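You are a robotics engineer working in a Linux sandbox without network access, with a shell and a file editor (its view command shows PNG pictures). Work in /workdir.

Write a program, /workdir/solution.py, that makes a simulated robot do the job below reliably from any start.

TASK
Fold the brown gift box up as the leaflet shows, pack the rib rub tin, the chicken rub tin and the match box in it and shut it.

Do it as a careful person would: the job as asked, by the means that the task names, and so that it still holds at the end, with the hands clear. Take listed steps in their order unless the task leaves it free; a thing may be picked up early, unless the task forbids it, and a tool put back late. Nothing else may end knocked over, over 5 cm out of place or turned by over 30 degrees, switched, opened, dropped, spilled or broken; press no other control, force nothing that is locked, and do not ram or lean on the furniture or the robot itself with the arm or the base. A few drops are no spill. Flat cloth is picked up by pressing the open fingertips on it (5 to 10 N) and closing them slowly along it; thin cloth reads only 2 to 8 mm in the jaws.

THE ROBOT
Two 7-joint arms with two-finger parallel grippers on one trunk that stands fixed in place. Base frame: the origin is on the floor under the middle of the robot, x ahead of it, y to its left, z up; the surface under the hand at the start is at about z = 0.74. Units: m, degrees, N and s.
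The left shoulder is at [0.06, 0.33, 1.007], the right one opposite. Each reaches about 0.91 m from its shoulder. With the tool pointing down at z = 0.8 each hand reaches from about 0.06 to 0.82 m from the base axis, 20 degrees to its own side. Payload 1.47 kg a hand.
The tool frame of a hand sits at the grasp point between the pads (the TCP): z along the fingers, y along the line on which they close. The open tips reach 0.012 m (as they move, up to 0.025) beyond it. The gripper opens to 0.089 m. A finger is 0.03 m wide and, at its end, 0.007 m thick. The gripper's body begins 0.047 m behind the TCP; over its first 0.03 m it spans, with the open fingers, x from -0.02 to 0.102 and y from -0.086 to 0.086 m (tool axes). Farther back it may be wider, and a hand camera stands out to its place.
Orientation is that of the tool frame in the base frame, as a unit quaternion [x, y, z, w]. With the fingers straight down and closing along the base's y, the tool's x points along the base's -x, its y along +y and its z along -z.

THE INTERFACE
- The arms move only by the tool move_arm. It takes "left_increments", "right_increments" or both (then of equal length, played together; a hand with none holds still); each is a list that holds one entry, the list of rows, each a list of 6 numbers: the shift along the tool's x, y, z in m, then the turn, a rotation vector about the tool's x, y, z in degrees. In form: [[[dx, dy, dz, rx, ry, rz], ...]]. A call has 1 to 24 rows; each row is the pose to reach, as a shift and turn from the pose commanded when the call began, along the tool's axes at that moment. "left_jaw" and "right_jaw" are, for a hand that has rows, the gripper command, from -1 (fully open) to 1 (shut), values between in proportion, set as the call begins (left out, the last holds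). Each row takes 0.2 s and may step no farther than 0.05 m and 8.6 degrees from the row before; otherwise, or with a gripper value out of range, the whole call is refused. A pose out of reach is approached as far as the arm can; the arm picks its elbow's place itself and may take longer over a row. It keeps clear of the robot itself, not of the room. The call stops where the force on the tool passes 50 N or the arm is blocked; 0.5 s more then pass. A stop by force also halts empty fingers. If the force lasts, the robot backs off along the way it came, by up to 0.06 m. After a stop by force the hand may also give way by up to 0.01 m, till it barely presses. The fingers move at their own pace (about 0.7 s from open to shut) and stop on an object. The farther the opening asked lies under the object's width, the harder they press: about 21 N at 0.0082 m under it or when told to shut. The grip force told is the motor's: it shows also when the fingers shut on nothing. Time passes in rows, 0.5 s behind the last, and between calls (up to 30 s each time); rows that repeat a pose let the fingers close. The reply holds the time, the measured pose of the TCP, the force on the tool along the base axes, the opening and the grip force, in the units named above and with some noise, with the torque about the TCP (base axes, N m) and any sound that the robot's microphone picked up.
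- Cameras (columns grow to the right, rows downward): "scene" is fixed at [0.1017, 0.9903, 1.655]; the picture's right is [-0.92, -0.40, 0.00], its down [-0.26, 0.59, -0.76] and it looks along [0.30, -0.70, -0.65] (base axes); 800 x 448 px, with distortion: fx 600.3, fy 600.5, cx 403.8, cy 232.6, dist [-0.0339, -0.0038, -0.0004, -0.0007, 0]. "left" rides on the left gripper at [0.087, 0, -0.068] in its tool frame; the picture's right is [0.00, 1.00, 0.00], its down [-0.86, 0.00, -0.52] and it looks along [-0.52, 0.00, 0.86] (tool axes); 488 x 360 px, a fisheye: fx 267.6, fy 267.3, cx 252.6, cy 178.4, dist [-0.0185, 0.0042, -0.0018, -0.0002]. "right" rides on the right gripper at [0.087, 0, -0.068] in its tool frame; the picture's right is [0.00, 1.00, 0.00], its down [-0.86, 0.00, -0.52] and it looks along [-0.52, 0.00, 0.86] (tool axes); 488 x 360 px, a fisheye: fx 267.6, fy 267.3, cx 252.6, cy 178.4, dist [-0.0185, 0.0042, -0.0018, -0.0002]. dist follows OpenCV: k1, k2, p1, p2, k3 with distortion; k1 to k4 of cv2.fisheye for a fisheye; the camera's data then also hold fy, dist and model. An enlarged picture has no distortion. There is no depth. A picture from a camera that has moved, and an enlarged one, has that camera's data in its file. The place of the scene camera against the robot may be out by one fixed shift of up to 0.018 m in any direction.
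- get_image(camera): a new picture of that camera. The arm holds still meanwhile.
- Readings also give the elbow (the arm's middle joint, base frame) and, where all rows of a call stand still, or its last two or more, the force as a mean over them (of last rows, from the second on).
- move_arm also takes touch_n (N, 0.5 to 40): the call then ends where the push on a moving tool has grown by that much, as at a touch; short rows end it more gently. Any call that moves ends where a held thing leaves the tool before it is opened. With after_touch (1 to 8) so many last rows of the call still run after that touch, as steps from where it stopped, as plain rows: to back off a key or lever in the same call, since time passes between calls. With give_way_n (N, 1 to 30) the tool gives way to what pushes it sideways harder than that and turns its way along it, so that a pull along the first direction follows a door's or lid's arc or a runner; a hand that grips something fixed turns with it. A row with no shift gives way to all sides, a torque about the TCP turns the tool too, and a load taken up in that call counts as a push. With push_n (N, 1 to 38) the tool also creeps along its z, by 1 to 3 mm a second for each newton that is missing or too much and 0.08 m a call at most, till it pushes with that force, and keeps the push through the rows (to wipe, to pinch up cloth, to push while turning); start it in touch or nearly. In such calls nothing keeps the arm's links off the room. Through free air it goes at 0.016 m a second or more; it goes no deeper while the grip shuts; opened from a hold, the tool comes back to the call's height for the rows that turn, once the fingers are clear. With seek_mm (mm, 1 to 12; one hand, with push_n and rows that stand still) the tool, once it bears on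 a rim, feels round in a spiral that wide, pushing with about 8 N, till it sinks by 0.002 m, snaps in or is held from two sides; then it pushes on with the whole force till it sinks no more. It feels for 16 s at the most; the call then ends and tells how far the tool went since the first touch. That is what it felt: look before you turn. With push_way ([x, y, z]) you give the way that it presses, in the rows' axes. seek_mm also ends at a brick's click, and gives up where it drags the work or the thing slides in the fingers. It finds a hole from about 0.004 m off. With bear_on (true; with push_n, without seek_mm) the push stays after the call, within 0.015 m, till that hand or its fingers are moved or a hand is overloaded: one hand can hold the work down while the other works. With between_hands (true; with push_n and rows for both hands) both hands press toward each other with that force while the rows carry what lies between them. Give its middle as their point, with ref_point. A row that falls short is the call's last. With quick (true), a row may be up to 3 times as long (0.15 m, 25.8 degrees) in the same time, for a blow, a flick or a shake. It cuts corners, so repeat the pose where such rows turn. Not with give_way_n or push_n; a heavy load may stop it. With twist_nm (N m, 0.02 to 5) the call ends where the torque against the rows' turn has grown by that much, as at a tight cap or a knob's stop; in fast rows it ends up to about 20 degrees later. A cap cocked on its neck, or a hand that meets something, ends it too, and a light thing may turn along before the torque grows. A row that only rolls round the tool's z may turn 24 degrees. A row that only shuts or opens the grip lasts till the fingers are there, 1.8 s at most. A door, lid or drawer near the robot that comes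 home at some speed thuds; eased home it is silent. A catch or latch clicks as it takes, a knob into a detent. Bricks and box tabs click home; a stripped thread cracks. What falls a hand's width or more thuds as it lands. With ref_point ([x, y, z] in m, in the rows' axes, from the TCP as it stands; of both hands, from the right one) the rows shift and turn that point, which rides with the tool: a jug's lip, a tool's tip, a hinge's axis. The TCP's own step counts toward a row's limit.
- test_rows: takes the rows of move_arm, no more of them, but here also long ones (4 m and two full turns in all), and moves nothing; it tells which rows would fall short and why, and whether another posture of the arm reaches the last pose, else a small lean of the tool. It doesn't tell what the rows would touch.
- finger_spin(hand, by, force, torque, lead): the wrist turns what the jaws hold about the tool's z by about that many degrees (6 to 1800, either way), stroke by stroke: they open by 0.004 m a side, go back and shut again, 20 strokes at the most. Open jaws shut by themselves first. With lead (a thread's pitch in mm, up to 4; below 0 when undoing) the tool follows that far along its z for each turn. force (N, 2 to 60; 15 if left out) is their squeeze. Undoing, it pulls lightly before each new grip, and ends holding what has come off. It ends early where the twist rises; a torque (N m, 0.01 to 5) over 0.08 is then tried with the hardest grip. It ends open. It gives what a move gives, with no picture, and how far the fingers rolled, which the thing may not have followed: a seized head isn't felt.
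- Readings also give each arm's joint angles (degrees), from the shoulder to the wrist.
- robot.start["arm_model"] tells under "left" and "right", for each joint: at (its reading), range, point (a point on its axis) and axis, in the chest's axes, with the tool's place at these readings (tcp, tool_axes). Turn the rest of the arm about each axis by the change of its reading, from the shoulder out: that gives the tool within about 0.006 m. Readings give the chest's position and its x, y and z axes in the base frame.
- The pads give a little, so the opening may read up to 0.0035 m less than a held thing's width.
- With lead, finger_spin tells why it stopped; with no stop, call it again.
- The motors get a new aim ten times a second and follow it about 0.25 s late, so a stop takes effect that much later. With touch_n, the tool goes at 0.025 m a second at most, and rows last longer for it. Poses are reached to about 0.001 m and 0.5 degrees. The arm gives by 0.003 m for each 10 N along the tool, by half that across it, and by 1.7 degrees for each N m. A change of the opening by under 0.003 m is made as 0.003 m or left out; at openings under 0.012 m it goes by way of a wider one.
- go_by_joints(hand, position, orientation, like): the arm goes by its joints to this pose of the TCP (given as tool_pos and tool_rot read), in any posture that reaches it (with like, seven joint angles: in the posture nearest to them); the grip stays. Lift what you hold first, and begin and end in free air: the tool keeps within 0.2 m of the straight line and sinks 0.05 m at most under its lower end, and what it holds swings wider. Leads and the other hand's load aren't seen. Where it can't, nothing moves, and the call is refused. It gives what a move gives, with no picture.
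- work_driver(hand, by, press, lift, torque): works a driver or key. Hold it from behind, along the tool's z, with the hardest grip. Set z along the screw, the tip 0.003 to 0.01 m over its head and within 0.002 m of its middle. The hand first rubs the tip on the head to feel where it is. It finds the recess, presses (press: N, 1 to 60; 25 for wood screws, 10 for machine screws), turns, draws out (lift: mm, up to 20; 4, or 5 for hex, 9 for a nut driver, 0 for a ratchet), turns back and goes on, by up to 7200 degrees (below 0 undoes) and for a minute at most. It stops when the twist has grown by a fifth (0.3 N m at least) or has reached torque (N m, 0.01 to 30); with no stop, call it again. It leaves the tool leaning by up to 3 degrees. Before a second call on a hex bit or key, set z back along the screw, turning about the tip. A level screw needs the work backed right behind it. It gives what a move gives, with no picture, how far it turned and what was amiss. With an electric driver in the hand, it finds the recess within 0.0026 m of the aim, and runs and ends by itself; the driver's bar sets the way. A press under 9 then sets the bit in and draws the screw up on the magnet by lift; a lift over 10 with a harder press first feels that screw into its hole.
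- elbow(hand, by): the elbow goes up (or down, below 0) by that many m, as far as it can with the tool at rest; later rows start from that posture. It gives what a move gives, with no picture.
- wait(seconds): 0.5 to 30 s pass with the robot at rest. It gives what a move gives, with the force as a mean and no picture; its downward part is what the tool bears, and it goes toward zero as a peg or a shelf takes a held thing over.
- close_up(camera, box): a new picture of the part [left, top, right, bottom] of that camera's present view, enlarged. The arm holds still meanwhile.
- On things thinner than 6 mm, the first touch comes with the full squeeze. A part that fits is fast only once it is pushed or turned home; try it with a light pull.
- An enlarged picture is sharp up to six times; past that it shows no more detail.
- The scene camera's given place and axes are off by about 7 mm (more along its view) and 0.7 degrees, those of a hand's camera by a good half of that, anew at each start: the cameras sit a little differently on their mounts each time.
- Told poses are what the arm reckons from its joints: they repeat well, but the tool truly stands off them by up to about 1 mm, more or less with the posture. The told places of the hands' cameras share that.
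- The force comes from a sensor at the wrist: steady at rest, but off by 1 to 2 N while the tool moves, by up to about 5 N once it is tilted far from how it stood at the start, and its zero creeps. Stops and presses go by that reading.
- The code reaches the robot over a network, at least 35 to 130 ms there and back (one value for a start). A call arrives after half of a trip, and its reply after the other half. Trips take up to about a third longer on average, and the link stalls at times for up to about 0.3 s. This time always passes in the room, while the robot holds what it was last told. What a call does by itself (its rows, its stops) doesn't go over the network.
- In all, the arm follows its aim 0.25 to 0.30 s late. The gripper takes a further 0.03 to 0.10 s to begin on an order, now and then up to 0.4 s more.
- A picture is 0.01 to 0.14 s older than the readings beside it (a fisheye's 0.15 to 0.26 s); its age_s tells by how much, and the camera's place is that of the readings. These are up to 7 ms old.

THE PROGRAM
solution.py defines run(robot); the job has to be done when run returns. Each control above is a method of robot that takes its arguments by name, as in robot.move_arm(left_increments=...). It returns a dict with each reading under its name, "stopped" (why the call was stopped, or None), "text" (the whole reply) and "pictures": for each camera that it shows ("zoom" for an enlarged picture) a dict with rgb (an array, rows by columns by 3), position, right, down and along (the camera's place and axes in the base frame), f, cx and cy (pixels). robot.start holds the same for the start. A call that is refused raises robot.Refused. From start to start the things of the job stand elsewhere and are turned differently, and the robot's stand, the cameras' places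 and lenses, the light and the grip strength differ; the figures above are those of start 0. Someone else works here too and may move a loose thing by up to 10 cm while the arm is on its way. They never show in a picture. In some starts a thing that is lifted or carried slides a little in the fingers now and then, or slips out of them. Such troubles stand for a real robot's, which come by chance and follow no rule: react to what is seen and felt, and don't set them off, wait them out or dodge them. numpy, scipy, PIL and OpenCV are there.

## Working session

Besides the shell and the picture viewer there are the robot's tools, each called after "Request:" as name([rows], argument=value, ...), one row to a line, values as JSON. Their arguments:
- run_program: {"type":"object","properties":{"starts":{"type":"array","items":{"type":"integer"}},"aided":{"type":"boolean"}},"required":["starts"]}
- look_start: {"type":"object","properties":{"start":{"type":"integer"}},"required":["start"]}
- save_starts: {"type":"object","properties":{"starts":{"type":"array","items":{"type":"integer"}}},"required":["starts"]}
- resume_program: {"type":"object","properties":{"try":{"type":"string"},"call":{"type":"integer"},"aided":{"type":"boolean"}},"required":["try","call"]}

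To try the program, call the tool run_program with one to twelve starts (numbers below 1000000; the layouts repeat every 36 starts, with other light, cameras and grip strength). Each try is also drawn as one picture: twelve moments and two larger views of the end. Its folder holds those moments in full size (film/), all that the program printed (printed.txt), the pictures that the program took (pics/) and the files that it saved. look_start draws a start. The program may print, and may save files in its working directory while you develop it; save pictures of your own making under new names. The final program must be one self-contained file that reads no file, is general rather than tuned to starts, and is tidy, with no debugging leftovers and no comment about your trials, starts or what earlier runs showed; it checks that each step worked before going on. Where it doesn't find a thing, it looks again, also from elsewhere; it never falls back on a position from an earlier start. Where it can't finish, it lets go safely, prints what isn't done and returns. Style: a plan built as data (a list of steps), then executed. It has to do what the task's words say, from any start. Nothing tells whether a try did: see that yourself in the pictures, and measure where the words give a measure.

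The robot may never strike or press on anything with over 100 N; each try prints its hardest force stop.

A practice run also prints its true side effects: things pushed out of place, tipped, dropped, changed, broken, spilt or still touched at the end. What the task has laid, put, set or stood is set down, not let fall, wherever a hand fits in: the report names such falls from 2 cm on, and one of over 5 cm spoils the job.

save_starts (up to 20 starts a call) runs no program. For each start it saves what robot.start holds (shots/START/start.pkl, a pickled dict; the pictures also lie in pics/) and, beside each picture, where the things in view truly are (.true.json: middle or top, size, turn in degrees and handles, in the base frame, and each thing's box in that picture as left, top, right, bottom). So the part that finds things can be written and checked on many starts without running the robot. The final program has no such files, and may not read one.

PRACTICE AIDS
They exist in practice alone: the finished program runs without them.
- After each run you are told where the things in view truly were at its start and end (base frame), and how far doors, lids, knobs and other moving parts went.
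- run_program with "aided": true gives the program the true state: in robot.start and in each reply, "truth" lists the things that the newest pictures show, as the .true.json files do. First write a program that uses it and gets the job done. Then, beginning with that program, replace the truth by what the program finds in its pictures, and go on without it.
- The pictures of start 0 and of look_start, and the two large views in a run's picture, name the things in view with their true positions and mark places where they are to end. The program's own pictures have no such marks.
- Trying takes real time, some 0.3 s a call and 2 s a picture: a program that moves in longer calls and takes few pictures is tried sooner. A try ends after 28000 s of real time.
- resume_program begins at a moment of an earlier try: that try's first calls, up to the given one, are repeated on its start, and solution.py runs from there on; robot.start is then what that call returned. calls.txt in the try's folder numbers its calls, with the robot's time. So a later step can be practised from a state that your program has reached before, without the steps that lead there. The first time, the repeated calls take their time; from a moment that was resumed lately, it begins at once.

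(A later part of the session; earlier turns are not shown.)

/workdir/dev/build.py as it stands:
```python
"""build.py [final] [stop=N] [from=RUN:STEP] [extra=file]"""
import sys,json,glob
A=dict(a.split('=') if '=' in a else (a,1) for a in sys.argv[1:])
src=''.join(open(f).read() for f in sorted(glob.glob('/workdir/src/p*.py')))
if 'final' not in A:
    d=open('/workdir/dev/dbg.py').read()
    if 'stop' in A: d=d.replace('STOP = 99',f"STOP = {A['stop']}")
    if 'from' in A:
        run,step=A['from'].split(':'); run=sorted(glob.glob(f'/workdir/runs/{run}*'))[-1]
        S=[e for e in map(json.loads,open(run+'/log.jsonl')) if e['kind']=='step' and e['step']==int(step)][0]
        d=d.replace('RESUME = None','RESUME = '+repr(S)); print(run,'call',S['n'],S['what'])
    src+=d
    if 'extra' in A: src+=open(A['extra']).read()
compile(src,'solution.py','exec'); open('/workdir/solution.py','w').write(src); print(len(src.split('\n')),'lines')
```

```bash
cd /workdir && python3 dev/rep.py 058_start127 16 18 -v | cut -c1-150 | grep -vE "draw_back|stand_by|confirm|tuck:14(1[0-9]|2[01]) " | head -50
```

```text
/workdir/runs/058_start127
## 16 tuck the flap in t=700 n=390
  #396 look 525/0 at [519, 0] -91 err [-1, 2] 0.0 fl-5 | liw=94
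  #401 720s tuck:1424 l e=[0, -1, 3] 0.4 F=[-1, 1, 5] o=86.8  | [521, -3, 741] -90.0 tf=87 l=53
  #402 722s tuck:1427 l e=[15, -1, 8] 0.4 F=[1, 0, 2] o=84.8 q=[37, 19, 0, 114, 0, 46, 127] row 10 (left hand): the held thing left the tool; the comm
  #403 724s tuck:1427 l e=[0, 1, 0] 0.2 F=[2, 0, 3] o=85.1  | [511, -2, 741] -89.0 l=85
  #404 727s tuck:1428 l e=[0, 0, -1] 0.1 F=[1, 0, 0] o=88.8 r e=[0, 1, -1] 0.4 F=[1, 1, -1] o=0.0  | [502, -2, 741] -88.0 l=48
  #410 look 571/0 x9 at [501, 0] -88 err [-1, 2] -0.1 li-3 fl+5 | 
  #416 look 365/0 x9 at [502, 1] -88 err [0, 3] -0.2 fr-3 fl+5 | 
  #417 749s take_hold:912 l e=[0, 0, 0] 0.3 F=[1, 0, 1] o=88.8  | [502, -2, 741] -88.0 
  #418 751s take_hold:913 l e=[0, 0, 0] 0.3 F=[2, 0, 0] o=45.1  | [502, -2, 741] -88.0 
  #419 752s take_hold:914 l e=[0, 0, 0] 0.1 F=[1, 0, 1] o=2.8  | [501, -1, 741] -88.0 tf=54
  #422 look 242/0 at [501, 0] -88 err [0, 1] -0.1 fr-8 | 
  #423 755s slide_home:906 l e=[0, 0, 0] 0.3 F=[1, -1, 1] o=2.8  | [518, -1, 741] -90.0 
  #429 look 389/0 at [518, 1] -90 err [-1, 2] -0.1 fl+3 | 
  #434 774s tuck:1424 l e=[-2, -1, 3] 0.5 F=[-5, 0, 7] o=86.8  | [522, -1, 741] -91.0 l=60 tf=102
  #435 778s tuck:1427 l e=[8, -1, 14] 2.0 F=[4, 1, 18] o=88.5 q=[30, 20, 6, 112, -4, 46, 129]  | [514, 0, 741] -90.0 
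  #436 780s tuck:1428 l e=[0, 0, 0] 0.2 F=[1, -1, 0] o=88.8 r e=[1, 0, 1] 0.1 F=[1, 1, 0] o=0.0  | [512, 2, 741] -90.0 tf=59 l=48
  #442 look 584/0 x9 at [511, 3] -90 err [-1, 1] -0.4 ba+3 li-5 fl+7 | 
  #448 look 402/0 x9 at [511, 4] -90 err [-1, 2] -0.4 fl+6 | 
  #453 808s tuck:1424 l e=[-1, 0, 0] 0.2 F=[-4, 0, 2] o=86.0  | [515, 1, 741] -91.0 l=60 tf=106
  #454 811s tuck:1427 l e=[4, 1, 6] 1.4 F=[1, 1, 9] o=87.1 q=[33, 19, 4, 115, -3, 45, 128]  | [503, 2, 741] -90.0 l=72 tf=103
  #455 814s tuck:1428 l e=[0, 1, 1] 0.2 F=[1, -1, 0] o=88.8 r e=[0, 0, -1] 0.2 F=[1, 1, 0] o=0.0  | [496, 3, 741] -90.0 
  #461 look 486/1 x9 at [495, 4] -90 err [-1, 1] -0.2 fl-6 | 
## 17 press the lid shut t=823 n=461
  #462 826s press_lid:1439 l e=[0, 1, 0] 0.2 F=[1, -1, 0] o=88.8  | 
  #463 828s press_lid:1440 l e=[0, 1, 1] 0.1 F=[0, -1, 0] o=0.0  | 
  #464 831s press_lid:1441 l e=[-1, 1, 0] 0.2 F=[0, -1, 2] o=0.0  | l=90 tf=90
  #471 look 667/0 x9 at [495, 4] -90 err [-1, 1] -0.3 li-5 | 
## 18 end t=840 n=471
```

```bash
cd /workdir && rm -rf /tmp/src_ctx11 && cp -r src /tmp/src_ctx11 && python3 dev/build.py
```

```text
1561 lines
```

Request:
run_program(starts=[144,145,146,147,148,149,150,151,152,153,154,155], aided=true)

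```text
start 144: the program ran to its end; ended at 560 s after 338 calls; force stops 0; side effects: none; picture: runs/059_start144/film.png
truly, at the start (base frame, m): brown gift box middle [0.483, -0.002, 0.741], turned -140.0 degrees; rib rub tin middle [0.418, -0.337, 0.748], turned 33.0 degrees; brown gift box inside top [0.486, -0.005, 0.743], turned -140.0 degrees; chicken rub tin middle [0.598, -0.381, 0.748], turned 115.0 degrees; match box middle [0.425, 0.39, 0.748], turned -25.0 degrees; brown gift box right back ear middle [0.444, -0.166, 0.741], turned to 0.0 degrees (shut 90.0, open 0.0); brown gift box right lid wing middle [0.518, -0.239, 0.741], turned to 0.0 degrees (shut 90.0, open 0.0); brown gift box right outer wall middle [0.372, -0.094, 0.741], turned to 0.0 degrees (shut 90.0, open 0.0); brown gift box right wall top middle [0.341, -0.12, 0.741], turned to 0.0 degrees (shut 90.0, open 0.0); brown gift box right inner wall middle [0.311, -0.145, 0.741], turned to 0.0 degrees (shut 90.0, open 0.0); brown gift box back wall middle [0.549, -0.081, 0.741], turned to -0.0 degrees (shut 90.0, open 0.0); brown gift box lid middle [0.614, -0.159, 0.741], turned to 0.0 degrees (shut 90.0, open 0.0); brown gift box front wall middle [0.417, 0.077, 0.741], turned to 0.0 degrees (shut 90.0, open 0.0); brown gift box tuck flap middle [0.676, -0.234, 0.741], turned to -0.0 degrees (shut 90.0, open 0.0); brown gift box right front ear middle [0.314, -0.01, 0.741], turned to -0.0 degrees (shut 90.0, open 0.0); brown gift box left front ear middle [0.522, 0.163, 0.741], turned to -0.0 degrees (shut 90.0, open 0.0)
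truly, at the end (base frame, m): brown gift box right wall top middle [0.476, -0.107, 0.815], turned to 86.8 degrees (shut 90.0, open 0.0); brown gift box left wall top middle [0.475, 0.103, 0.815], turned to 88.3 degrees (shut 90.0, open 0.0); brown gift box right lid wing middle [0.476, -0.1, 0.786], turned to 89.2 degrees (shut 90.0, open 0.0); brown gift box right outer wall middle [0.476, -0.111, 0.778], turned to 89.6 degrees (shut 90.0, open 0.0); brown gift box left outer wall middle [0.475, 0.106, 0.778], turned to 89.6 degrees (shut 90.0, open 0.0); brown gift box left lid wing middle [0.475, 0.095, 0.786], turned to 89.2 degrees (shut 90.0, open 0.0); brown gift box right inner wall middle [0.476, -0.104, 0.779], turned to 92.6 degrees (shut 90.0, open 0.0); brown gift box left inner wall middle [0.475, 0.099, 0.779], turned to 91.2 degrees (shut 90.0, open 0.0); brown gift box tuck flap middle [0.412, -0.003, 0.779], turned to 89.8 degrees (shut 90.0, open 0.0); brown gift box front wall middle [0.409, -0.003, 0.778], turned to 89.3 degrees (shut 90.0, open 0.0); brown gift box lid middle [0.476, -0.002, 0.813], turned to 89.9 degrees (shut 90.0, open 0.0); brown gift box back wall middle [0.542, -0.002, 0.778], turned to 91.0 degrees (shut 90.0, open 0.0)
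truly, parts that move: brown gift box right back ear turns from 90 (shut) to 0 (open) degrees: 0 at the start, -1 to 169.7 on the way, 89.6 at the end; brown gift box right lid wing turns from 90 (shut) to 0 (open) degrees: 0 at the start, 0 to 171.7 on the way, 89.2 at the end; brown gift box right outer wall turns from 90 (shut) to 0 (open) degrees: 0 at the start, 0 to 90.3 on the way, 89.6 at the end; brown gift box right wall top turns from 90 (shut) to 0 (open) degrees: 0 at the start, 0 to 99.5 on the way, 86.8 at the end; brown gift box right inner wall turns from 90 (shut) to 0 (open) degrees: 0 at the start, 0 to 108.9 on the way, 92.6 at the end; brown gift box back wall turns from 90 (shut) to 0 (open) degrees: -0 at the start, -0 to 91.1 on the way, 91 at the end; brown gift box lid turns from 90 (shut) to 0 (open) degrees: 0 at the start, -6.2 to 89.9 on the way, 89.9 at the end; brown gift box front wall turns from 90 (shut) to 0 (open) degrees: 0 at the start, 0 to 91 on the way, 89.3 at the end
end 560.1

start 145: the program ran to its end; ended at 608 s after 377 calls; force stops 0; side effects: none; picture: runs/059_start145/film.png
truly, at the start (base frame, m): brown gift box middle [0.435, 0.002, 0.741], turned -80.0 degrees; rib rub tin middle [0.33, -0.274, 0.748], turned -91.0 degrees; brown gift box inside top [0.439, 0.003, 0.743], turned -80.0 degrees; chicken rub tin middle [0.622, -0.393, 0.748], turned 39.0 degrees; match box middle [0.426, 0.383, 0.748], turned -29.0 degrees; brown gift box left outer wall middle [0.411, 0.145, 0.741], turned to 0.0 degrees (shut 90.0, open 0.0); brown gift box left front ear middle [0.312, 0.118, 0.741], turned to -0.0 degrees (shut 90.0, open 0.0); brown gift box left wall top middle [0.404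, 0.184, 0.741], turned to 0.0 degrees (shut 90.0, open 0.0); brown gift box right wall top middle [0.466, -0.18, 0.741], turned to 0.0 degrees (shut 90.0, open 0.0); brown gift box right inner wall middle [0.473, -0.219, 0.741], turned to 0.0 degrees (shut 90.0, open 0.0); brown gift box right outer wall middle [0.459, -0.141, 0.741], turned to -0.0 degrees (shut 90.0, open 0.0); brown gift box front wall middle [0.334, -0.015, 0.741], turned to 0.0 degrees (shut 90.0, open 0.0); brown gift box right front ear middle [0.357, -0.148, 0.741], turned to -0.0 degrees (shut 90.0, open 0.0); brown gift box left inner wall middle [0.397, 0.223, 0.741], turned to 0.0 degrees (shut 90.0, open 0.0); brown gift box left back ear middle [0.513, 0.152, 0.741], turned to 0.0 degrees (shut 90.0, open 0.0); brown gift box back wall middle [0.537, 0.019, 0.741], turned to -0.0 degrees (shut 90.0, open 0.0)
truly, at the end (base frame, m): brown gift box right wall top middle [0.478, -0.106, 0.815], turned to 88.0 degrees (shut 90.0, open 0.0); brown gift box left wall top middle [0.477, 0.104, 0.815], turned to 87.9 degrees (shut 90.0, open 0.0); brown gift box right lid wing middle [0.478, -0.099, 0.786], turned to 89.2 degrees (shut 90.0, open 0.0); brown gift box right outer wall middle [0.478, -0.11, 0.778], turned to 89.6 degrees (shut 90.0, open 0.0); brown gift box left lid wing middle [0.477, 0.096, 0.786], turned to 89.2 degrees (shut 90.0, open 0.0); brown gift box left outer wall middle [0.477, 0.107, 0.778], turned to 89.6 degrees (shut 90.0, open 0.0); brown gift box right inner wall middle [0.478, -0.103, 0.779], turned to 91.5 degrees (shut 90.0, open 0.0); brown gift box left inner wall middle [0.477, 0.1, 0.779], turned to 91.6 degrees (shut 90.0, open 0.0); brown gift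 box tuck flap middle [0.414, -0.002, 0.78], turned to 90.0 degrees (shut 90.0, open 0.0); brown gift box front wall middle [0.411, -0.002, 0.778], turned to 89.3 degrees (shut 90.0, open 0.0); brown gift box lid middle [0.478, -0.001, 0.814], turned to 89.7 degrees (shut 90.0, open 0.0); brown gift box back wall middle [0.544, -0.001, 0.778], turned to 91.0 degrees (shut 90.0, open 0.0)
truly, parts that move: brown gift box left outer wall turns from 90 (shut) to 0 (open) degrees: 0 at the start, -0.4 to 90.3 on the way, 89.6 at the end; brown gift box left front ear turns from 90 (shut) to 0 (open) degrees: -0 at the start, -1 to 172 on the way, 89.6 at the end; brown gift box left wall top turns from 90 (shut) to 0 (open) degrees: 0 at the start, 0 to 99.4 on the way, 87.9 at the end; brown gift box right wall top turns from 90 (shut) to 0 (open) degrees: 0 at the start, 0 to 99.5 on the way, 88 at the end; brown gift box right inner wall turns from 90 (shut) to 0 (open) degrees: 0 at the start, 0 to 108.8 on the way, 91.5 at the end; brown gift box right outer wall turns from 90 (shut) to 0 (open) degrees: -0 at the start, -0 to 90.3 on the way, 89.6 at the end; brown gift box front wall turns from 90 (shut) to 0 (open) degrees: 0 at the start, 0 to 90.9 on the way, 89.3 at the end; brown gift box right front ear turns from 90 (shut) to 0 (open) degrees: -0 at the start, -1 to 172 on the way, 89.6 at the end
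Could not raise the back wall: the left hand did not get hold of the lid's wing.
Could not pack the match box: the left hand lost its hold.
Could not pack the chicken rub tin: the right hand did not get hold of the chicken rub tin.
end 607.4

start 146: the program ran to its end; ended at 705 s after 398 calls; force stops 1, the hardest at 50 N; side effects: none; picture: runs/059_start146/film.png
truly, at the start (base frame, m): brown gift box middle [0.535, -0.001, 0.741], turned -152.0 degrees; rib rub tin middle [0.447, -0.421, 0.748], turned 140.0 degrees; brown gift box inside top [0.537, -0.004, 0.743], turned -152.0 degrees; chicken rub tin middle [0.661, -0.411, 0.748], turned 159.0 degrees; match box middle [0.428, 0.262, 0.748], turned 93.0 degrees; brown gift box front wall middle [0.488, 0.09, 0.741], turned to 0.0 degrees (shut 90.0, open 0.0); brown gift box right front ear middle [0.369, 0.027, 0.741], turned to -0.0 degrees (shut 90.0, open 0.0); brown gift box right outer wall middle [0.407, -0.068, 0.741], turned to 0.0 degrees (shut 90.0, open 0.0); brown gift box left front ear middle [0.608, 0.152, 0.741], turned to -0.0 degrees (shut 90.0, open 0.0); brown gift box right wall top middle [0.372, -0.087, 0.741], turned to 0.0 degrees (shut 90.0, open 0.0); brown gift box left outer wall middle [0.664, 0.067, 0.741], turned to 0.0 degrees (shut 90.0, open 0.0); brown gift box back wall middle [0.583, -0.092, 0.741], turned to -0.0 degrees (shut 90.0, open 0.0); brown gift box right inner wall middle [0.337, -0.105, 0.741], turned to 0.0 degrees (shut 90.0, open 0.0); brown gift box right back ear middle [0.463, -0.153, 0.741], turned to 0.0 degrees (shut 90.0, open 0.0); brown gift box left wall top middle [0.699, 0.086, 0.741], turned to 0.0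 degrees (shut 90.0, open 0.0); brown gift box right lid wing middle [0.521, -0.24, 0.741], turned to 0.0 degrees (shut 90.0, open 0.0)
truly, at the end (base frame, m): brown gift box middle [0.484, 0.004, 0.741], turned -92.0 degrees; rib rub tin middle [0.447, -0.421, 0.748], turned 140.0 degrees; brown gift box inside top [0.488, 0.004, 0.743], turned -92.0 degrees; chicken rub tin middle [0.661, -0.411, 0.748], turned 159.0 degrees; match box middle [0.428, 0.465, 0.748], turned 93.0 degrees; brown gift box right lid wing middle [0.576, -0.125, 0.877], turned to 0.9 degrees (shut 90.0, open 0.0); brown gift box left lid wing middle [0.586, 0.124, 0.877], turned to 0.9 degrees (shut 90.0, open 0.0); brown gift box tuck flap middle [0.603, -0.001, 0.971], turned to 0.0 degrees (shut 90.0, open 0.0); brown gift box left inner wall middle [0.489, 0.135, 0.814], turned to 59.1 degrees (shut 90.0, open 0.0); brown gift box left wall top middle [0.491, 0.167, 0.793], turned to 50.9 degrees (shut 90.0, open 0.0); brown gift box left front ear middle [0.438, 0.115, 0.785], turned to 82.0 degrees (shut 90.0, open 0.0); brown gift box left back ear middle [0.533, 0.11, 0.782], turned to 84.0 degrees (shut 90.0, open 0.0); brown gift box left outer wall middle [0.49, 0.14, 0.766], turned to 41.1 degrees (shut 90.0, open 0.0); brown gift box lid middle [0.581, 0.0, 0.876], turned to -0.5 degrees (shut 90.0, open 0.0); brown gift box right front ear middle [0.429, -0.099, 0.785], turned to 89.2 degrees (shut 90.0, open 0.0); brown gift box right back ear middle [0.524, -0.103, 0.782], turned to 90.4 degrees (shut 90.0, open 0.0)
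truly, parts that move: brown gift box front wall turns from 90 (shut) to 0 (open) degrees: 0 at the start, 0 to 91.8 on the way, 69.8 at the end; brown gift box right front ear turns from 90 (shut) to 0 (open) degrees: -0 at the start, -1 to 172 on the way, 89.2 at the end; brown gift box right outer wall turns from 90 (shut) to 0 (open) degrees: 0 at the start, -1.6 to 10.3 on the way, 0.2 at the end; brown gift box left front ear turns from 90 (shut) to 0 (open) degrees: -0 at the start, -1 to 172 on the way, 82 at the end; brown gift box right wall top turns from 90 (shut) to 0 (open) degrees: 0 at the start, 0 to 3.3 on the way, 0.5 at the end; brown gift box left outer wall turns from 90 (shut) to 0 (open) degrees: 0 at the start, -0.3 to 90.2 on the way, 41.1 at the end; brown gift box back wall turns from 90 (shut) to 0 (open) degrees: -0 at the start, -0 to 87.5 on the way, 77.4 at the end; brown gift box right inner wall turns from 90 (shut) to 0 (open) degrees: 0 at the start, 0 to 2.9 on the way, 0.4 at the end
Could not roll the left side wall in: the side wall's tabs did not click home.
Could not roll the left side wall in: the left hand did not get hold of the side wall.
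Could not roll the left side wall in: the left hand did not get hold of the side wall.
Could not roll the left side wall in: the left hand did not get hold of the side wall.
Could not roll the left side wall in: the left hand did not get hold of the side wall.
Could not roll the left side wall in: the arm was stopped in row 3 (left hand): the force on the tool passed its limit at 50 N (the readings are from after the stop); the commanded pose is now the measured one.
GAVE UP at 8

start 147: the program ran to its end; ended at 550 s after 320 calls; force stops 0; side effects: none; picture: runs/059_start147/film.png
truly, at the start (base frame, m): brown gift box middle [0.422, -0.059, 0.741], turned -87.0 degrees; rib rub tin middle [0.383, -0.409, 0.748], turned -69.0 degrees; brown gift box inside top [0.426, -0.059, 0.743], turned -87.0 degrees; chicken rub tin middle [0.543, -0.552, 0.748], turned 22.0 degrees; match box middle [0.578, 0.212, 0.748], turned -114.0 degrees; brown gift box left outer wall middle [0.415, 0.086, 0.741], turned to 0.0 degrees (shut 90.0, open 0.0); brown gift box left back ear middle [0.517, 0.081, 0.741], turned to 0.0 degrees (shut 90.0, open 0.0); brown gift box left wall top middle [0.413, 0.126, 0.741], turned to 0.0 degrees (shut 90.0, open 0.0); brown gift box back wall middle [0.525, -0.054, 0.741], turned to -0.0 degrees (shut 90.0, open 0.0); brown gift box right inner wall middle [0.434, -0.283, 0.741], turned to 0.0 degrees (shut 90.0, open 0.0); brown gift box left inner wall middle [0.411, 0.165, 0.741], turned to 0.0 degrees (shut 90.0, open 0.0); brown gift box left front ear middle [0.314, 0.071, 0.741], turned to -0.0 degrees (shut 90.0, open 0.0); brown gift box left lid wing middle [0.621, 0.076, 0.741], turned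 to 0.0 degrees (shut 90.0, open 0.0); brown gift box right wall top middle [0.432, -0.244, 0.741], turned to 0.0 degrees (shut 90.0, open 0.0); brown gift box front wall middle [0.32, -0.064, 0.741], turned to 0.0 degrees (shut 90.0, open 0.0); brown gift box lid middle [0.627, -0.048, 0.741], turned to -0.0 degrees (shut 90.0, open 0.0)
truly, at the end (base frame, m): brown gift box right wall top middle [0.477, -0.105, 0.815], turned to 87.6 degrees (shut 90.0, open 0.0); brown gift box left wall top middle [0.479, 0.106, 0.815], turned to 86.6 degrees (shut 90.0, open 0.0); brown gift box right outer wall middle [0.477, -0.108, 0.778], turned to 89.6 degrees (shut 90.0, open 0.0); brown gift box right lid wing middle [0.477, -0.097, 0.786], turned to 89.2 degrees (shut 90.0, open 0.0); brown gift box left lid wing middle [0.479, 0.098, 0.786], turned to 89.2 degrees (shut 90.0, open 0.0); brown gift box left outer wall middle [0.479, 0.109, 0.778], turned to 89.6 degrees (shut 90.0, open 0.0); brown gift box right inner wall middle [0.477, -0.101, 0.779], turned to 91.8 degrees (shut 90.0, open 0.0); brown gift box left inner wall middle [0.479, 0.102, 0.779], turned to 92.8 degrees (shut 90.0, open 0.0); brown gift box tuck flap middle [0.414, 0.001, 0.779], turned to 89.8 degrees (shut 90.0, open 0.0); brown gift box front wall middle [0.411, 0.001, 0.778], turned to 89.3 degrees (shut 90.0, open 0.0); brown gift box lid middle [0.478, 0.0, 0.814], turned to 89.9 degrees (shut 90.0, open 0.0); brown gift box back wall middle [0.544, 0.0, 0.778], turned to 90.9 degrees (shut 90.0, open 0.0)
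truly, parts that move: brown gift box left outer wall turns from 90 (shut) to 0 (open) degrees: 0 at the start, -0.1 to 90.3 on the way, 89.6 at the end; brown gift box left back ear turns from 90 (shut) to 0 (open) degrees: 0 at the start, -4.7 to 162.8 on the way, 89.6 at the end; brown gift box left wall top turns from 90 (shut) to 0 (open) degrees: 0 at the start, 0 to 98.9 on the way, 86.6 at the end; brown gift box back wall turns from 90 (shut) to 0 (open) degrees: -0 at the start, -0 to 91.1 on the way, 90.9 at the end; brown gift box right inner wall turns from 90 (shut) to 0 (open) degrees: 0 at the start, 0 to 109.3 on the way, 91.8 at the end; brown gift box left inner wall turns from 90 (shut) to 0 (open) degrees: 0 at the start, 0 to 109.3 on the way, 92.8 at the end; brown gift box left front ear turns from 90 (shut) to 0 (open) degrees: -0 at the start, -1 to 172 on the way, 89.6 at the end; brown gift box left lid wing turns from 90 (shut) to 0 (open) degrees: 0 at the start, -0.2 to 165.2 on the way, 89.2 at the end
Could not pack the rib rub tin: the right hand lost its hold.
end 550.1

start 148: the program ran to its end; ended at 610 s after 356 calls; force stops 0; side effects: none; picture: runs/059_start148/film.png
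truly, at the start (base frame, m): brown gift box middle [0.516, 0.046, 0.741], turned -55.0 degrees; rib rub tin middle [0.584, -0.22, 0.748], turned -42.0 degrees; brown gift box inside top [0.52, 0.049, 0.743], turned -55.0 degrees; chicken rub tin middle [0.396, -0.325, 0.748], turned 138.0 degrees; match box middle [0.628, 0.412, 0.748], turned -75.0 degrees; brown gift box right front ear middle [0.512, -0.123, 0.741], turned to -0.0 degrees (shut 90.0, open 0.0); brown gift box front wall middle [0.433, -0.013, 0.741], turned to 0.0 degrees (shut 90.0, open 0.0); brown gift box right outer wall middle [0.6, -0.072, 0.741], turned to -0.0 degrees (shut 90.0, open 0.0); brown gift box right wall top middle [0.623, -0.104, 0.741], turned to 0.0 degrees (shut 90.0, open 0.0); brown gift box right inner wall middle [0.646, -0.136, 0.741], turned to 0.0 degrees (shut 90.0, open 0.0); brown gift box left outer wall middle [0.432, 0.165, 0.741], turned to 0.0 degrees (shut 90.0, open 0.0); brown gift box left wall top middle [0.409, 0.197, 0.741], turned to 0.0 degrees (shut 90.0, open 0.0); brown gift box left inner wall middle [0.387, 0.229, 0.741], turned to 0.0 degrees (shut 90.0, open 0.0); brown gift box left front ear middle [0.355, 0.098, 0.741], turned to -0.0 degrees (shut 90.0, open 0.0); brown gift box left back ear middle [0.521, 0.215, 0.741], turned to 0.0 degrees (shut 90.0, open 0.0); brown gift box back wall middle [0.6, 0.106, 0.741], turned to -0.0 degrees (shut 90.0, open 0.0)
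truly, at the end (base frame, m): brown gift box left wall top middle [0.475, 0.105, 0.815], turned to 89.0 degrees (shut 90.0, open 0.0); brown gift box right wall top middle [0.479, -0.105, 0.815], turned to 87.2 degrees (shut 90.0, open 0.0); brown gift box left outer wall middle [0.475, 0.109, 0.778], turned to 89.6 degrees (shut 90.0, open 0.0); brown gift box left lid wing middle [0.476, 0.098, 0.786], turned to 89.2 degrees (shut 90.0, open 0.0); brown gift box right lid wing middle [0.479, -0.097, 0.786], turned to 89.2 degrees (shut 90.0, open 0.0); brown gift box right outer wall middle [0.479, -0.108, 0.778], turned to 89.6 degrees (shut 90.0, open 0.0); brown gift box left inner wall middle [0.475, 0.101, 0.779], turned to 90.4 degrees (shut 90.0, open 0.0); brown gift box right inner wall middle [0.479, -0.101, 0.779], turned to 92.3 degrees (shut 90.0, open 0.0); brown gift box front wall middle [0.41, -0.001, 0.778], turned to 89.3 degrees (shut 90.0, open 0.0); brown gift box tuck flap middle [0.413, -0.001, 0.779], turned to 89.7 degrees (shut 90.0, open 0.0); brown gift box lid middle [0.478, 0.0, 0.813], turned to 90.0 degrees (shut 90.0, open 0.0); brown gift box back wall middle [0.543, 0.001, 0.778], turned to 91.0 degrees (shut 90.0, open 0.0)
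truly, parts that move: brown gift box right front ear turns from 90 (shut) to 0 (open) degrees: -0 at the start, -1 to 172 on the way, 89.6 at the end; brown gift box front wall turns from 90 (shut) to 0 (open) degrees: 0 at the start, 0 to 91.1 on the way, 89.3 at the end; brown gift box right outer wall turns from 90 (shut) to 0 (open) degrees: -0 at the start, -0 to 90.3 on the way, 89.6 at the end; brown gift box right wall top turns from 90 (shut) to 0 (open) degrees: 0 at the start, 0 to 99.5 on the way, 87.2 at the end; brown gift box right inner wall turns from 90 (shut) to 0 (open) degrees: 0 at the start, 0 to 109.3 on the way, 92.3 at the end; brown gift box left outer wall turns from 90 (shut) to 0 (open) degrees: 0 at the start, 0 to 90.3 on the way, 89.6 at the end; brown gift box left wall top turns from 90 (shut) to 0 (open) degrees: 0 at the start, 0 to 99.2 on the way, 89 at the end; brown gift box left inner wall turns from 90 (shut) to 0 (open) degrees: 0 at the start, 0 to 109.1 on the way, 90.4 at the end
Could not pack the rib rub tin: the robot refused a move (it found no way there; nothing moved).
end 609.7

start 149: the program ran to its end; ended at 548 s after 325 calls; force stops 0; side effects: none; picture: runs/059_start149/film.png
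truly, at the start (base frame, m): brown gift box middle [0.528, 0.037, 0.741], turned -82.0 degrees; rib rub tin middle [0.526, -0.37, 0.748], turned -146.0 degrees; brown gift box inside top [0.532, 0.038, 0.743], turned -82.0 degrees; chicken rub tin middle [0.729, -0.28, 0.748], turned 25.0 degrees; match box middle [0.596, 0.402, 0.748], turned 142.0 degrees; brown gift box left wall top middle [0.502, 0.22, 0.741], turned to 0.0 degrees (shut 90.0, open 0.0); brown gift box left outer wall middle [0.508, 0.181, 0.741], turned to 0.0 degrees (shut 90.0, open 0.0); brown gift box left inner wall middle [0.497, 0.259, 0.741], turned to 0.0 degrees (shut 90.0, open 0.0); brown gift box left front ear middle [0.409, 0.157, 0.741], turned to -0.0 degrees (shut 90.0, open 0.0); brown gift box left back ear middle [0.61, 0.185, 0.741], turned to 0.0 degrees (shut 90.0, open 0.0); brown gift box right front ear middle [0.446, -0.111, 0.741], turned to -0.0 degrees (shut 90.0, open 0.0); brown gift box right wall top middle [0.554, -0.146, 0.741], turned to 0.0 degrees (shut 90.0, open 0.0); brown gift box right inner wall middle [0.56, -0.185, 0.741], turned to 0.0 degrees (shut 90.0, open 0.0); brown gift box right outer wall middle [0.549, -0.106, 0.741], turned to 0.0 degrees (shut 90.0, open 0.0); brown gift box front wall middle [0.426, 0.023, 0.741], turned to 0.0 degrees (shut 90.0, open 0.0); brown gift box back wall middle [0.63, 0.052, 0.741], turned to -0.0 degrees (shut 90.0, open 0.0)
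truly, at the end (base frame, m): brown gift box right wall top middle [0.476, -0.107, 0.815], turned to 88.7 degrees (shut 90.0, open 0.0); brown gift box left wall top middle [0.475, 0.104, 0.815], turned to 87.1 degrees (shut 90.0, open 0.0); brown gift box right lid wing middle [0.476, -0.099, 0.787], turned to 89.2 degrees (shut 90.0, open 0.0); brown gift box right outer wall middle [0.476, -0.11, 0.778], turned to 89.6 degrees (shut 90.0, open 0.0); brown gift box left lid wing middle [0.475, 0.096, 0.787], turned to 89.2 degrees (shut 90.0, open 0.0); brown gift box left outer wall middle [0.475, 0.107, 0.778], turned to 89.6 degrees (shut 90.0, open 0.0); brown gift box right inner wall middle [0.476, -0.103, 0.779], turned to 90.8 degrees (shut 90.0, open 0.0); brown gift box tuck flap middle [0.412, -0.002, 0.781], turned to 90.5 degrees (shut 90.0, open 0.0); brown gift box front wall middle [0.409, -0.002, 0.778], turned to 89.3 degrees (shut 90.0, open 0.0); brown gift box lid middle [0.476, -0.001, 0.814], turned to 89.1 degrees (shut 90.0, open 0.0); brown gift box back wall middle [0.542, -0.001, 0.778], turned to 91.0 degrees (shut 90.0, open 0.0)
truly, parts that move: brown gift box left wall top turns from 90 (shut) to 0 (open) degrees: 0 at the start, 0 to 99.5 on the way, 87.1 at the end; brown gift box left outer wall turns from 90 (shut) to 0 (open) degrees: 0 at the start, 0 to 90.3 on the way, 89.6 at the end; brown gift box left inner wall turns from 90 (shut) to 0 (open) degrees: 0 at the start, 0 to 109.5 on the way, 92.4 at the end; brown gift box left front ear turns from 90 (shut) to 0 (open) degrees: -0 at the start, -1 to 172 on the way, 89.6 at the end; brown gift box left back ear turns from 90 (shut) to 0 (open) degrees: 0 at the start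, -4 to 165.1 on the way, 89.6 at the end; brown gift box right front ear turns from 90 (shut) to 0 (open) degrees: -0 at the start, -1 to 172 on the way, 89.6 at the end; brown gift box right wall top turns from 90 (shut) to 0 (open) degrees: 0 at the start, 0 to 99.6 on the way, 88.7 at the end; brown gift box right inner wall turns from 90 (shut) to 0 (open) degrees: 0 at the start, 0 to 109.1 on the way, 90.8 at the end
end 547.4

start 150: the program ran to its end; ended at 585 s after 340 calls; force stops 0; side effects: none; picture: runs/059_start150/film.png
truly, at the start (base frame, m): brown gift box middle [0.557, 0.025, 0.741], turned -157.0 degrees; rib rub tin middle [0.383, -0.391, 0.748], turned 154.0 degrees; brown gift box inside top [0.559, 0.021, 0.743], turned -157.0 degrees; chicken rub tin middle [0.544, -0.382, 0.748], turned -116.0 degrees; match box middle [0.522, 0.406, 0.748], turned -168.0 degrees; brown gift box front wall middle [0.518, 0.12, 0.741], turned to 0.0 degrees (shut 90.0, open 0.0); brown gift box left front ear middle [0.643, 0.171, 0.741], turned to -0.0 degrees (shut 90.0, open 0.0); brown gift box right front ear middle [0.394, 0.067, 0.741], turned to -0.0 degrees (shut 90.0, open 0.0); brown gift box left outer wall middle [0.691, 0.081, 0.741], turned to 0.0 degrees (shut 90.0, open 0.0); brown gift box right outer wall middle [0.424, -0.031, 0.741], turned to 0.0 degrees (shut 90.0, open 0.0); brown gift box left wall top middle [0.728, 0.096, 0.741], turned to 0.0 degrees (shut 90.0, open 0.0); brown gift box right lid wing middle [0.522, -0.212, 0.741], turned to 0.0 degrees (shut 90.0, open 0.0); brown gift box right wall top middle [0.387, -0.046, 0.741], turned to 0.0 degrees (shut 90.0, open 0.0); brown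 gift box right back ear middle [0.472, -0.121, 0.741], turned to 0.0 degrees (shut 90.0, open 0.0); brown gift box left inner wall middle [0.764, 0.112, 0.741], turned to 0.0 degrees (shut 90.0, open 0.0); brown gift box back wall middle [0.597, -0.07, 0.741], turned to -0.0 degrees (shut 90.0, open 0.0)
truly, at the end (base frame, m): brown gift box left wall top middle [0.479, 0.105, 0.815], turned to 86.8 degrees (shut 90.0, open 0.0); brown gift box right wall top middle [0.48, -0.105, 0.815], turned to 87.4 degrees (shut 90.0, open 0.0); brown gift box left lid wing middle [0.479, 0.098, 0.786], turned to 89.2 degrees (shut 90.0, open 0.0); brown gift box left outer wall middle [0.479, 0.109, 0.778], turned to 89.6 degrees (shut 90.0, open 0.0); brown gift box right lid wing middle [0.48, -0.097, 0.786], turned to 89.2 degrees (shut 90.0, open 0.0); brown gift box right outer wall middle [0.48, -0.108, 0.778], turned to 89.6 degrees (shut 90.0, open 0.0); brown gift box left inner wall middle [0.479, 0.102, 0.779], turned to 92.6 degrees (shut 90.0, open 0.0); brown gift box tuck flap middle [0.416, 0.0, 0.78], turned to 90.1 degrees (shut 90.0, open 0.0); brown gift box front wall middle [0.413, 0.0, 0.778], turned to 89.3 degrees (shut 90.0, open 0.0); brown gift box lid middle [0.48, 0.0, 0.814], turned to 89.6 degrees (shut 90.0, open 0.0); brown gift box back wall middle [0.546, 0.001, 0.778], turned to 91.0 degrees (shut 90.0, open 0.0)
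truly, parts that move: brown gift box front wall turns from 90 (shut) to 0 (open) degrees: 0 at the start, 0 to 91.2 on the way, 89.3 at the end; brown gift box left front ear turns from 90 (shut) to 0 (open) degrees: -0 at the start, -1 to 172 on the way, 89.6 at the end; brown gift box right front ear turns from 90 (shut) to 0 (open) degrees: -0 at the start, -1 to 172 on the way, 89.6 at the end; brown gift box left outer wall turns from 90 (shut) to 0 (open) degrees: 0 at the start, -0.1 to 90.3 on the way, 89.6 at the end; brown gift box right outer wall turns from 90 (shut) to 0 (open) degrees: 0 at the start, 0 to 90.3 on the way, 89.6 at the end; brown gift box left wall top turns from 90 (shut) to 0 (open) degrees: 0 at the start, 0 to 99.4 on the way, 86.8 at the end; brown gift box right lid wing turns from 90 (shut) to 0 (open) degrees: 0 at the start, 0 to 167.5 on the way, 89.2 at the end; brown gift box right wall top turns from 90 (shut) to 0 (open) degrees: 0 at the start, 0 to 99.6 on the way, 87.4 at the end
end 584.9

start 151: the program ran to its end; ended at 576 s after 356 calls; force stops 0; side effects: none; picture: runs/059_start151/film.png
truly, at the start (base frame, m): brown gift box middle [0.386, 0.017, 0.741], turned -85.0 degrees; rib rub tin middle [0.502, -0.292, 0.748], turned -178.0 degrees; brown gift box inside top [0.39, 0.017, 0.743], turned -85.0 degrees; chicken rub tin middle [0.624, -0.354, 0.748], turned 164.0 degrees; match box middle [0.471, 0.382, 0.748], turned 41.0 degrees; brown gift box right inner wall middle [0.406, -0.206, 0.741], turned to 0.0 degrees (shut 90.0, open 0.0); brown gift box right wall top middle [0.403, -0.167, 0.741], turned to 0.0 degrees (shut 90.0, open 0.0); brown gift box right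 outer wall middle [0.399, -0.128, 0.741], turned to -0.0 degrees (shut 90.0, open 0.0); brown gift box right back ear middle [0.499, -0.109, 0.741], turned to 0.0 degrees (shut 90.0, open 0.0); brown gift box left back ear middle [0.475, 0.16, 0.741], turned to 0.0 degrees (shut 90.0, open 0.0); brown gift box right lid wing middle [0.602, -0.089, 0.741], turned to 0.0 degrees (shut 90.0, open 0.0); brown gift box left outer wall middle [0.373, 0.161, 0.741], turned to 0.0 degrees (shut 90.0, open 0.0); brown gift box right front ear middle [0.297, -0.127, 0.741], turned to -0.0 degrees (shut 90.0, open 0.0); brown gift box left wall top middle [0.37, 0.201, 0.741], turned to 0.0 degrees (shut 90.0, open 0.0); brown gift box left inner wall middle [0.366, 0.24, 0.741], turned to 0.0 degrees (shut 90.0, open 0.0); brown gift box back wall middle [0.489, 0.026, 0.741], turned to -0.0 degrees (shut 90.0, open 0.0)
truly, at the end (base frame, m): brown gift box right wall top middle [0.474, -0.106, 0.815], turned to 86.7 degrees (shut 90.0, open 0.0); brown gift box left wall top middle [0.476, 0.104, 0.815], turned to 87.5 degrees (shut 90.0, open 0.0); brown gift box right outer wall middle [0.474, -0.109, 0.778], turned to 89.6 degrees (shut 90.0, open 0.0); brown gift box right lid wing middle [0.475, -0.098, 0.786], turned to 89.2 degrees (shut 90.0, open 0.0); brown gift box left outer wall middle [0.476, 0.108, 0.778], turned to 89.6 degrees (shut 90.0, open 0.0); brown gift box left lid wing middle [0.476, 0.096, 0.786], turned to 89.2 degrees (shut 90.0, open 0.0); brown gift box right inner wall middle [0.474, -0.102, 0.779], turned to 92.7 degrees (shut 90.0, open 0.0); brown gift box left inner wall middle [0.476, 0.1, 0.779], turned to 92.0 degrees (shut 90.0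, open 0.0); brown gift box front wall middle [0.408, 0.0, 0.778], turned to 89.3 degrees (shut 90.0, open 0.0); brown gift box lid middle [0.476, -0.001, 0.813], turned to 90.2 degrees (shut 90.0, open 0.0)
truly, parts that move: brown gift box right inner wall turns from 90 (shut) to 0 (open) degrees: 0 at the start, 0 to 109.1 on the way, 92.7 at the end; brown gift box right wall top turns from 90 (shut) to 0 (open) degrees: 0 at the start, 0 to 99.5 on the way, 86.7 at the end; brown gift box right outer wall turns from 90 (shut) to 0 (open) degrees: -0 at the start, -0 to 90.3 on the way, 89.6 at the end; brown gift box right back ear turns from 90 (shut) to 0 (open) degrees: 0 at the start, -1 to 171.4 on the way, 89.6 at the end; brown gift box left back ear turns from 90 (shut) to 0 (open) degrees: 0 at the start, -5.1 to 166.7 on the way, 89.6 at the end; brown gift box right lid wing turns from 90 (shut) to 0 (open) degrees: 0 at the start, 0 to 172 on the way, 89.2 at the end; brown gift box left outer wall turns from 90 (shut) to 0 (open) degrees: 0 at the start, 0 to 90.3 on the way, 89.6 at the end; brown gift box right front ear turns from 90 (shut) to 0 (open) degrees: -0 at the start, -1 to 172 on the way, 89.6 at the end
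Could not bring the blank to the table's edge: the right hand lost its hold.
end 575.6

start 152: the program ran to its end; ended at 559 s after 335 calls; force stops 0; side effects: none; picture: runs/059_start152/film.png
truly, at the start (base frame, m): brown gift box middle [0.473, -0.114, 0.741], turned -65.0 degrees; rib rub tin middle [0.348, -0.394, 0.748], turned -31.0 degrees; brown gift box inside top [0.477, -0.112, 0.743], turned -65.0 degrees; chicken rub tin middle [0.691, -0.348, 0.748], turned 67.0 degrees; match box middle [0.53, 0.337, 0.748], turned -137.0 degrees; brown gift box left back ear middle [0.507, 0.052, 0.741], turned to 0.0 degrees (shut 90.0, open 0.0); brown gift box left wall top middle [0.394, 0.053, 0.741], turned to 0.0 degrees (shut 90.0, open 0.0); brown gift box left outer wall middle [0.411, 0.017, 0.741], turned to 0.0 degrees (shut 90.0, open 0.0); brown gift box left inner wall middle [0.377, 0.089, 0.741], turned to 0.0 degrees (shut 90.0, open 0.0); brown gift box right front ear middle [0.44, -0.279, 0.741], turned to -0.0 degrees (shut 90.0, open 0.0); brown gift box right inner wall middle [0.57, -0.316, 0.741], turned to 0.0 degrees (shut 90.0, open 0.0); brown gift box right wall top middle [0.553, -0.281, 0.741], turned to 0.0 degrees (shut 90.0, open 0.0); brown gift box right outer wall middle [0.536, -0.245, 0.741], turned to -0.0 degrees (shut 90.0, open 0.0); brown gift box left lid wing middle [0.605, 0.087, 0.741], turned to 0.0 degrees (shut 90.0, open 0.0); brown gift box left front ear middle [0.324, -0.036, 0.741], turned to -0.0 degrees (shut 90.0, open 0.0); brown gift box back wall middle [0.567, -0.069, 0.741], turned to -0.0 degrees (shut 90.0, open 0.0)
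truly, at the end (base frame, m): brown gift box right wall top middle [0.476, -0.105, 0.815], turned to 86.7 degrees (shut 90.0, open 0.0); brown gift box left wall top middle [0.476, 0.105, 0.815], turned to 86.6 degrees (shut 90.0, open 0.0); brown gift box right outer wall middle [0.476, -0.109, 0.778], turned to 89.6 degrees (shut 90.0, open 0.0); brown gift box right lid wing middle [0.476, -0.097, 0.786], turned to 89.2 degrees (shut 90.0, open 0.0); brown gift box left outer wall middle [0.476, 0.108, 0.778], turned to 89.6 degrees (shut 90.0, open 0.0); brown gift box left lid wing middle [0.476, 0.097, 0.786], turned to 89.2 degrees (shut 90.0, open 0.0); brown gift box right inner wall middle [0.476, -0.101, 0.779], turned to 92.7 degrees (shut 90.0, open 0.0); brown gift box left inner wall middle [0.476, 0.101, 0.779], turned to 92.9 degrees (shut 90.0, open 0.0); brown gift box front wall middle [0.409, 0.0, 0.778], turned to 89.3 degrees (shut 90.0, open 0.0); brown gift box lid middle [0.476, 0.0, 0.813], turned to 90.1 degrees (shut 90.0, open 0.0); brown gift box back wall middle [0.542, 0.0, 0.778], turned to 91.0 degrees (shut 90.0, open 0.0)
truly, parts that move: brown gift box left back ear turns from 90 (shut) to 0 (open) degrees: 0 at the start, -4.2 to 165.1 on the way, 89.6 at the end; brown gift box left wall top turns from 90 (shut) to 0 (open) degrees: 0 at the start, 0 to 99.4 on the way, 86.6 at the end; brown gift box left outer wall turns from 90 (shut) to 0 (open) degrees: 0 at the start, -0.1 to 90.3 on the way, 89.6 at the end; brown gift box left inner wall turns from 90 (shut) to 0 (open) degrees: 0 at the start, 0 to 109.5 on the way, 92.9 at the end; brown gift box right front ear turns from 90 (shut) to 0 (open) degrees: -0 at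 the start, -0.9 to 172 on the way, 89.6 at the end; brown gift box right inner wall turns from 90 (shut) to 0 (open) degrees: 0 at the start, 0 to 108.9 on the way, 92.7 at the end; brown gift box right wall top turns from 90 (shut) to 0 (open) degrees: 0 at the start, 0 to 99.6 on the way, 86.7 at the end; brown gift box right outer wall turns from 90 (shut) to 0 (open) degrees: -0 at the start, -0 to 90.3 on the way, 89.6 at the end
end 558.5

start 153: the program ran to its end; ended at 462 s after 261 calls; force stops 0; side effects: none; picture: runs/059_start153/film.png
truly, at the start (base frame, m): brown gift box middle [0.38, -0.03, 0.741], turned -84.0 degrees; rib rub tin middle [0.429, -0.397, 0.748], turned -113.0 degrees; brown gift box inside top [0.383, -0.03, 0.743], turned -84.0 degrees; chicken rub tin middle [0.624, -0.298, 0.748], turned 91.0 degrees; match box middle [0.488, 0.281, 0.748], turned 157.0 degrees; brown gift box left back ear middle [0.467, 0.114, 0.741], turned to 0.0 degrees (shut 90.0, open 0.0); brown gift box left outer wall middle [0.365, 0.114, 0.741], turned to 0.0 degrees (shut 90.0, open 0.0); brown gift box left wall top middle [0.361, 0.154, 0.741], turned to 0.0 degrees (shut 90.0, open 0.0); brown gift box right inner wall middle [0.401, -0.253, 0.741], turned to 0.0 degrees (shut 90.0, open 0.0); brown gift box left inner wall middle [0.358, 0.193, 0.741], turned to 0.0 degrees (shut 90.0, open 0.0); brown gift box right wall top middle [0.398, -0.214, 0.741], turned to 0.0 degrees (shut 90.0, open 0.0); brown gift box left lid wing middle [0.571, 0.114, 0.741], turned to 0.0 degrees (shut 90.0, open 0.0); brown gift box back wall middle [0.482, -0.02, 0.741], turned to -0.0 degrees (shut 90.0, open 0.0);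 brown gift box right outer wall middle [0.394, -0.174, 0.741], turned to -0.0 degrees (shut 90.0, open 0.0); brown gift box left front ear middle [0.265, 0.094, 0.741], turned to -0.0 degrees (shut 90.0, open 0.0); brown gift box right back ear middle [0.494, -0.154, 0.741], turned to 0.0 degrees (shut 90.0, open 0.0)
truly, at the end (base frame, m): brown gift box middle [0.498, 0.0, 0.741], turned -90.0 degrees; rib rub tin middle [0.429, -0.397, 0.748], turned -113.0 degrees; brown gift box inside top [0.502, 0.0, 0.743], turned -90.0 degrees; chicken rub tin middle [0.623, -0.424, 0.748], turned 85.0 degrees; match box middle [0.521, 0.442, 0.748], turned 157.0 degrees; brown gift box left lid wing middle [0.61, 0.125, 0.873], turned to 1.0 degrees (shut 90.0, open 0.0); brown gift box right lid wing middle [0.61, -0.125, 0.873], turned to 1.0 degrees (shut 90.0, open 0.0); brown gift box tuck flap middle [0.641, 0.0, 0.964], turned to -0.0 degrees (shut 90.0, open 0.0); brown gift box right front ear middle [0.448, -0.106, 0.785], turned to 89.4 degrees (shut 90.0, open 0.0); brown gift box left front ear middle [0.448, 0.105, 0.785], turned to 88.4 degrees (shut 90.0, open 0.0); brown gift box right back ear middle [0.556, -0.126, 0.782], turned to 46.7 degrees (shut 90.0, open 0.0); brown gift box left back ear middle [0.548, 0.108, 0.785], turned to 84.7 degrees (shut 90.0, open 0.0); brown gift box right inner wall middle [0.498, -0.224, 0.743], turned to 0.9 degrees (shut 90.0, open 0.0); brown gift box left inner wall middle [0.498, 0.224, 0.742], turned to 0.1 degrees (shut 90.0, open 0.0); brown gift box right wall top middle [0.498, -0.185, 0.742], turned to 0.9 degrees (shut 90.0, open 0.0); brown gift box left wall top middle [0.498, 0.185, 0.742], turned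 to 0.2 degrees (shut 90.0, open 0.0)
truly, parts that move: brown gift box left back ear turns from 90 (shut) to 0 (open) degrees: 0 at the start, -3.3 to 166.3 on the way, 84.7 at the end; brown gift box left outer wall turns from 90 (shut) to 0 (open) degrees: 0 at the start, -0.2 to 0.9 on the way, 0 at the end; brown gift box left wall top turns from 90 (shut) to 0 (open) degrees: 0 at the start, 0 to 0.2 on the way, 0.2 at the end; brown gift box right inner wall turns from 90 (shut) to 0 (open) degrees: 0 at the start, 0 to 1.7 on the way, 0.9 at the end; brown gift box left inner wall turns from 90 (shut) to 0 (open) degrees: 0 at the start, 0 to 0.2 on the way, 0.1 at the end; brown gift box right wall top turns from 90 (shut) to 0 (open) degrees: 0 at the start, 0 to 2 on the way, 0.9 at the end; brown gift box left lid wing turns from 90 (shut) to 0 (open) degrees: 0 at the start, 0 to 1.9 on the way, 1 at the end; brown gift box back wall turns from 90 (shut) to 0 (open) degrees: -0 at the start, -0 to 76.9 on the way, 70.2 at the end
Could not bring the blank to the table's edge: the right hand did not get hold of the chicken rub tin.
Could not roll the left side wall in: the right hand did not get hold of the back ear.
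Could not roll the left side wall in: the right hand did not get hold of the back ear.
Could not roll the left side wall in: the right hand did not get hold of the back ear.
Could not roll the left side wall in: the right hand did not get hold of the back ear.
Could not roll the left side wall in: the right hand did not get hold of the back ear.
Could not roll the left side wall in: the right hand did not get hold of the back ear.
GAVE UP at 8

start 154: the program ran to its end; ended at 658 s after 368 calls; force stops 0; side effects: none; picture: runs/059_start154/film.png
truly, at the start (base frame, m): brown gift box middle [0.587, -0.16, 0.741], turned -21.0 degrees; rib rub tin middle [0.502, -0.477, 0.748], turned 155.0 degrees; brown gift box inside top [0.589, -0.156, 0.743], turned -21.0 degrees; chicken rub tin middle [0.769, -0.372, 0.748], turned 4.0 degrees; match box middle [0.463, 0.185, 0.748], turned -96.0 degrees; brown gift box left back ear middle [0.497, -0.017, 0.741], turned to 0.0 degrees (shut 90.0, open 0.0); brown gift box left lid wing middle [0.543, 0.076, 0.741], turned to 0.0 degrees (shut 90.0, open 0.0); brown gift box left wall top middle [0.414, -0.095, 0.741], turned to 0.0 degrees (shut 90.0, open 0.0); brown gift box left outer wall middle [0.452, -0.109, 0.741], turned to -0.0 degrees (shut 90.0, open 0.0); brown gift box left inner wall middle [0.378, -0.081, 0.741], turned to 0.0 degrees (shut 90.0, open 0.0); brown gift box back wall middle [0.624, -0.063, 0.741], turned to -0.0 degrees (shut 90.0, open 0.0); brown gift box lid middle [0.659, 0.032, 0.741], turned to 0.0 degrees (shut 90.0, open 0.0); brown gift box left front ear middle [0.425, -0.208, 0.741], turned to -0.0 degrees (shut 90.0, open 0.0); brown gift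 box tuck flap middle [0.694, 0.123, 0.741], turned to -0.0 degrees (shut 90.0, open 0.0); brown gift box front wall middle [0.551, -0.256, 0.741], turned to 0.0 degrees (shut 90.0, open 0.0); brown gift box right back ear middle [0.75, -0.112, 0.741], turned to 0.0 degrees (shut 90.0, open 0.0)
truly, at the end (base frame, m): brown gift box left wall top middle [0.475, 0.106, 0.815], turned to 88.2 degrees (shut 90.0, open 0.0); brown gift box right wall top middle [0.48, -0.105, 0.815], turned to 88.2 degrees (shut 90.0, open 0.0); brown gift box left lid wing middle [0.475, 0.098, 0.786], turned to 89.2 degrees (shut 90.0, open 0.0); brown gift box left outer wall middle [0.475, 0.109, 0.778], turned to 89.6 degrees (shut 90.0, open 0.0); brown gift box left inner wall middle [0.475, 0.102, 0.779], turned to 91.2 degrees (shut 90.0, open 0.0); brown gift box right lid wing middle [0.479, -0.097, 0.786], turned to 89.2 degrees (shut 90.0, open 0.0); brown gift box right outer wall middle [0.48, -0.108, 0.778], turned to 89.6 degrees (shut 90.0, open 0.0); brown gift box right inner wall middle [0.48, -0.101, 0.779], turned to 91.2 degrees (shut 90.0, open 0.0); brown gift box tuck flap middle [0.413, -0.001, 0.78], turned to 89.9 degrees (shut 90.0, open 0.0); brown gift box front wall middle [0.41, -0.001, 0.778], turned to 89.3 degrees (shut 90.0, open 0.0); brown gift box lid middle [0.478, 0.0, 0.814], turned to 89.8 degrees (shut 90.0, open 0.0); brown gift box back wall middle [0.543, 0.002, 0.778], turned to 90.9 degrees (shut 90.0, open 0.0)
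truly, parts that move: brown gift box left back ear turns from 90 (shut) to 0 (open) degrees: 0 at the start, -5.6 to 167.4 on the way, 89.6 at the end; brown gift box left lid wing turns from 90 (shut) to 0 (open) degrees: 0 at the start, -1.1 to 165.9 on the way, 89.2 at the end; brown gift box left wall top turns from 90 (shut) to 0 (open) degrees: 0 at the start, 0 to 99.6 on the way, 88.2 at the end; brown gift box left outer wall turns from 90 (shut) to 0 (open) degrees: -0 at the start, -0 to 90.3 on the way, 89.6 at the end; brown gift box left inner wall turns from 90 (shut) to 0 (open) degrees: 0 at the start, 0 to 109.4 on the way, 91.2 at the end; brown gift box back wall turns from 90 (shut) to 0 (open) degrees: -0 at the start, -0 to 91.1 on the way, 90.9 at the end; brown gift box lid turns from 90 (shut) to 0 (open) degrees: 0 at the start, -6.2 to 89.8 on the way, 89.8 at the end; brown gift box left front ear turns from 90 (shut) to 0 (open) degrees: -0 at the start, -1 to 172 on the way, 89.6 at the end
end 657.6

start 155: the program ran to its end; ended at 521 s after 318 calls; force stops 0; side effects: none; picture: runs/059_start155/film.png
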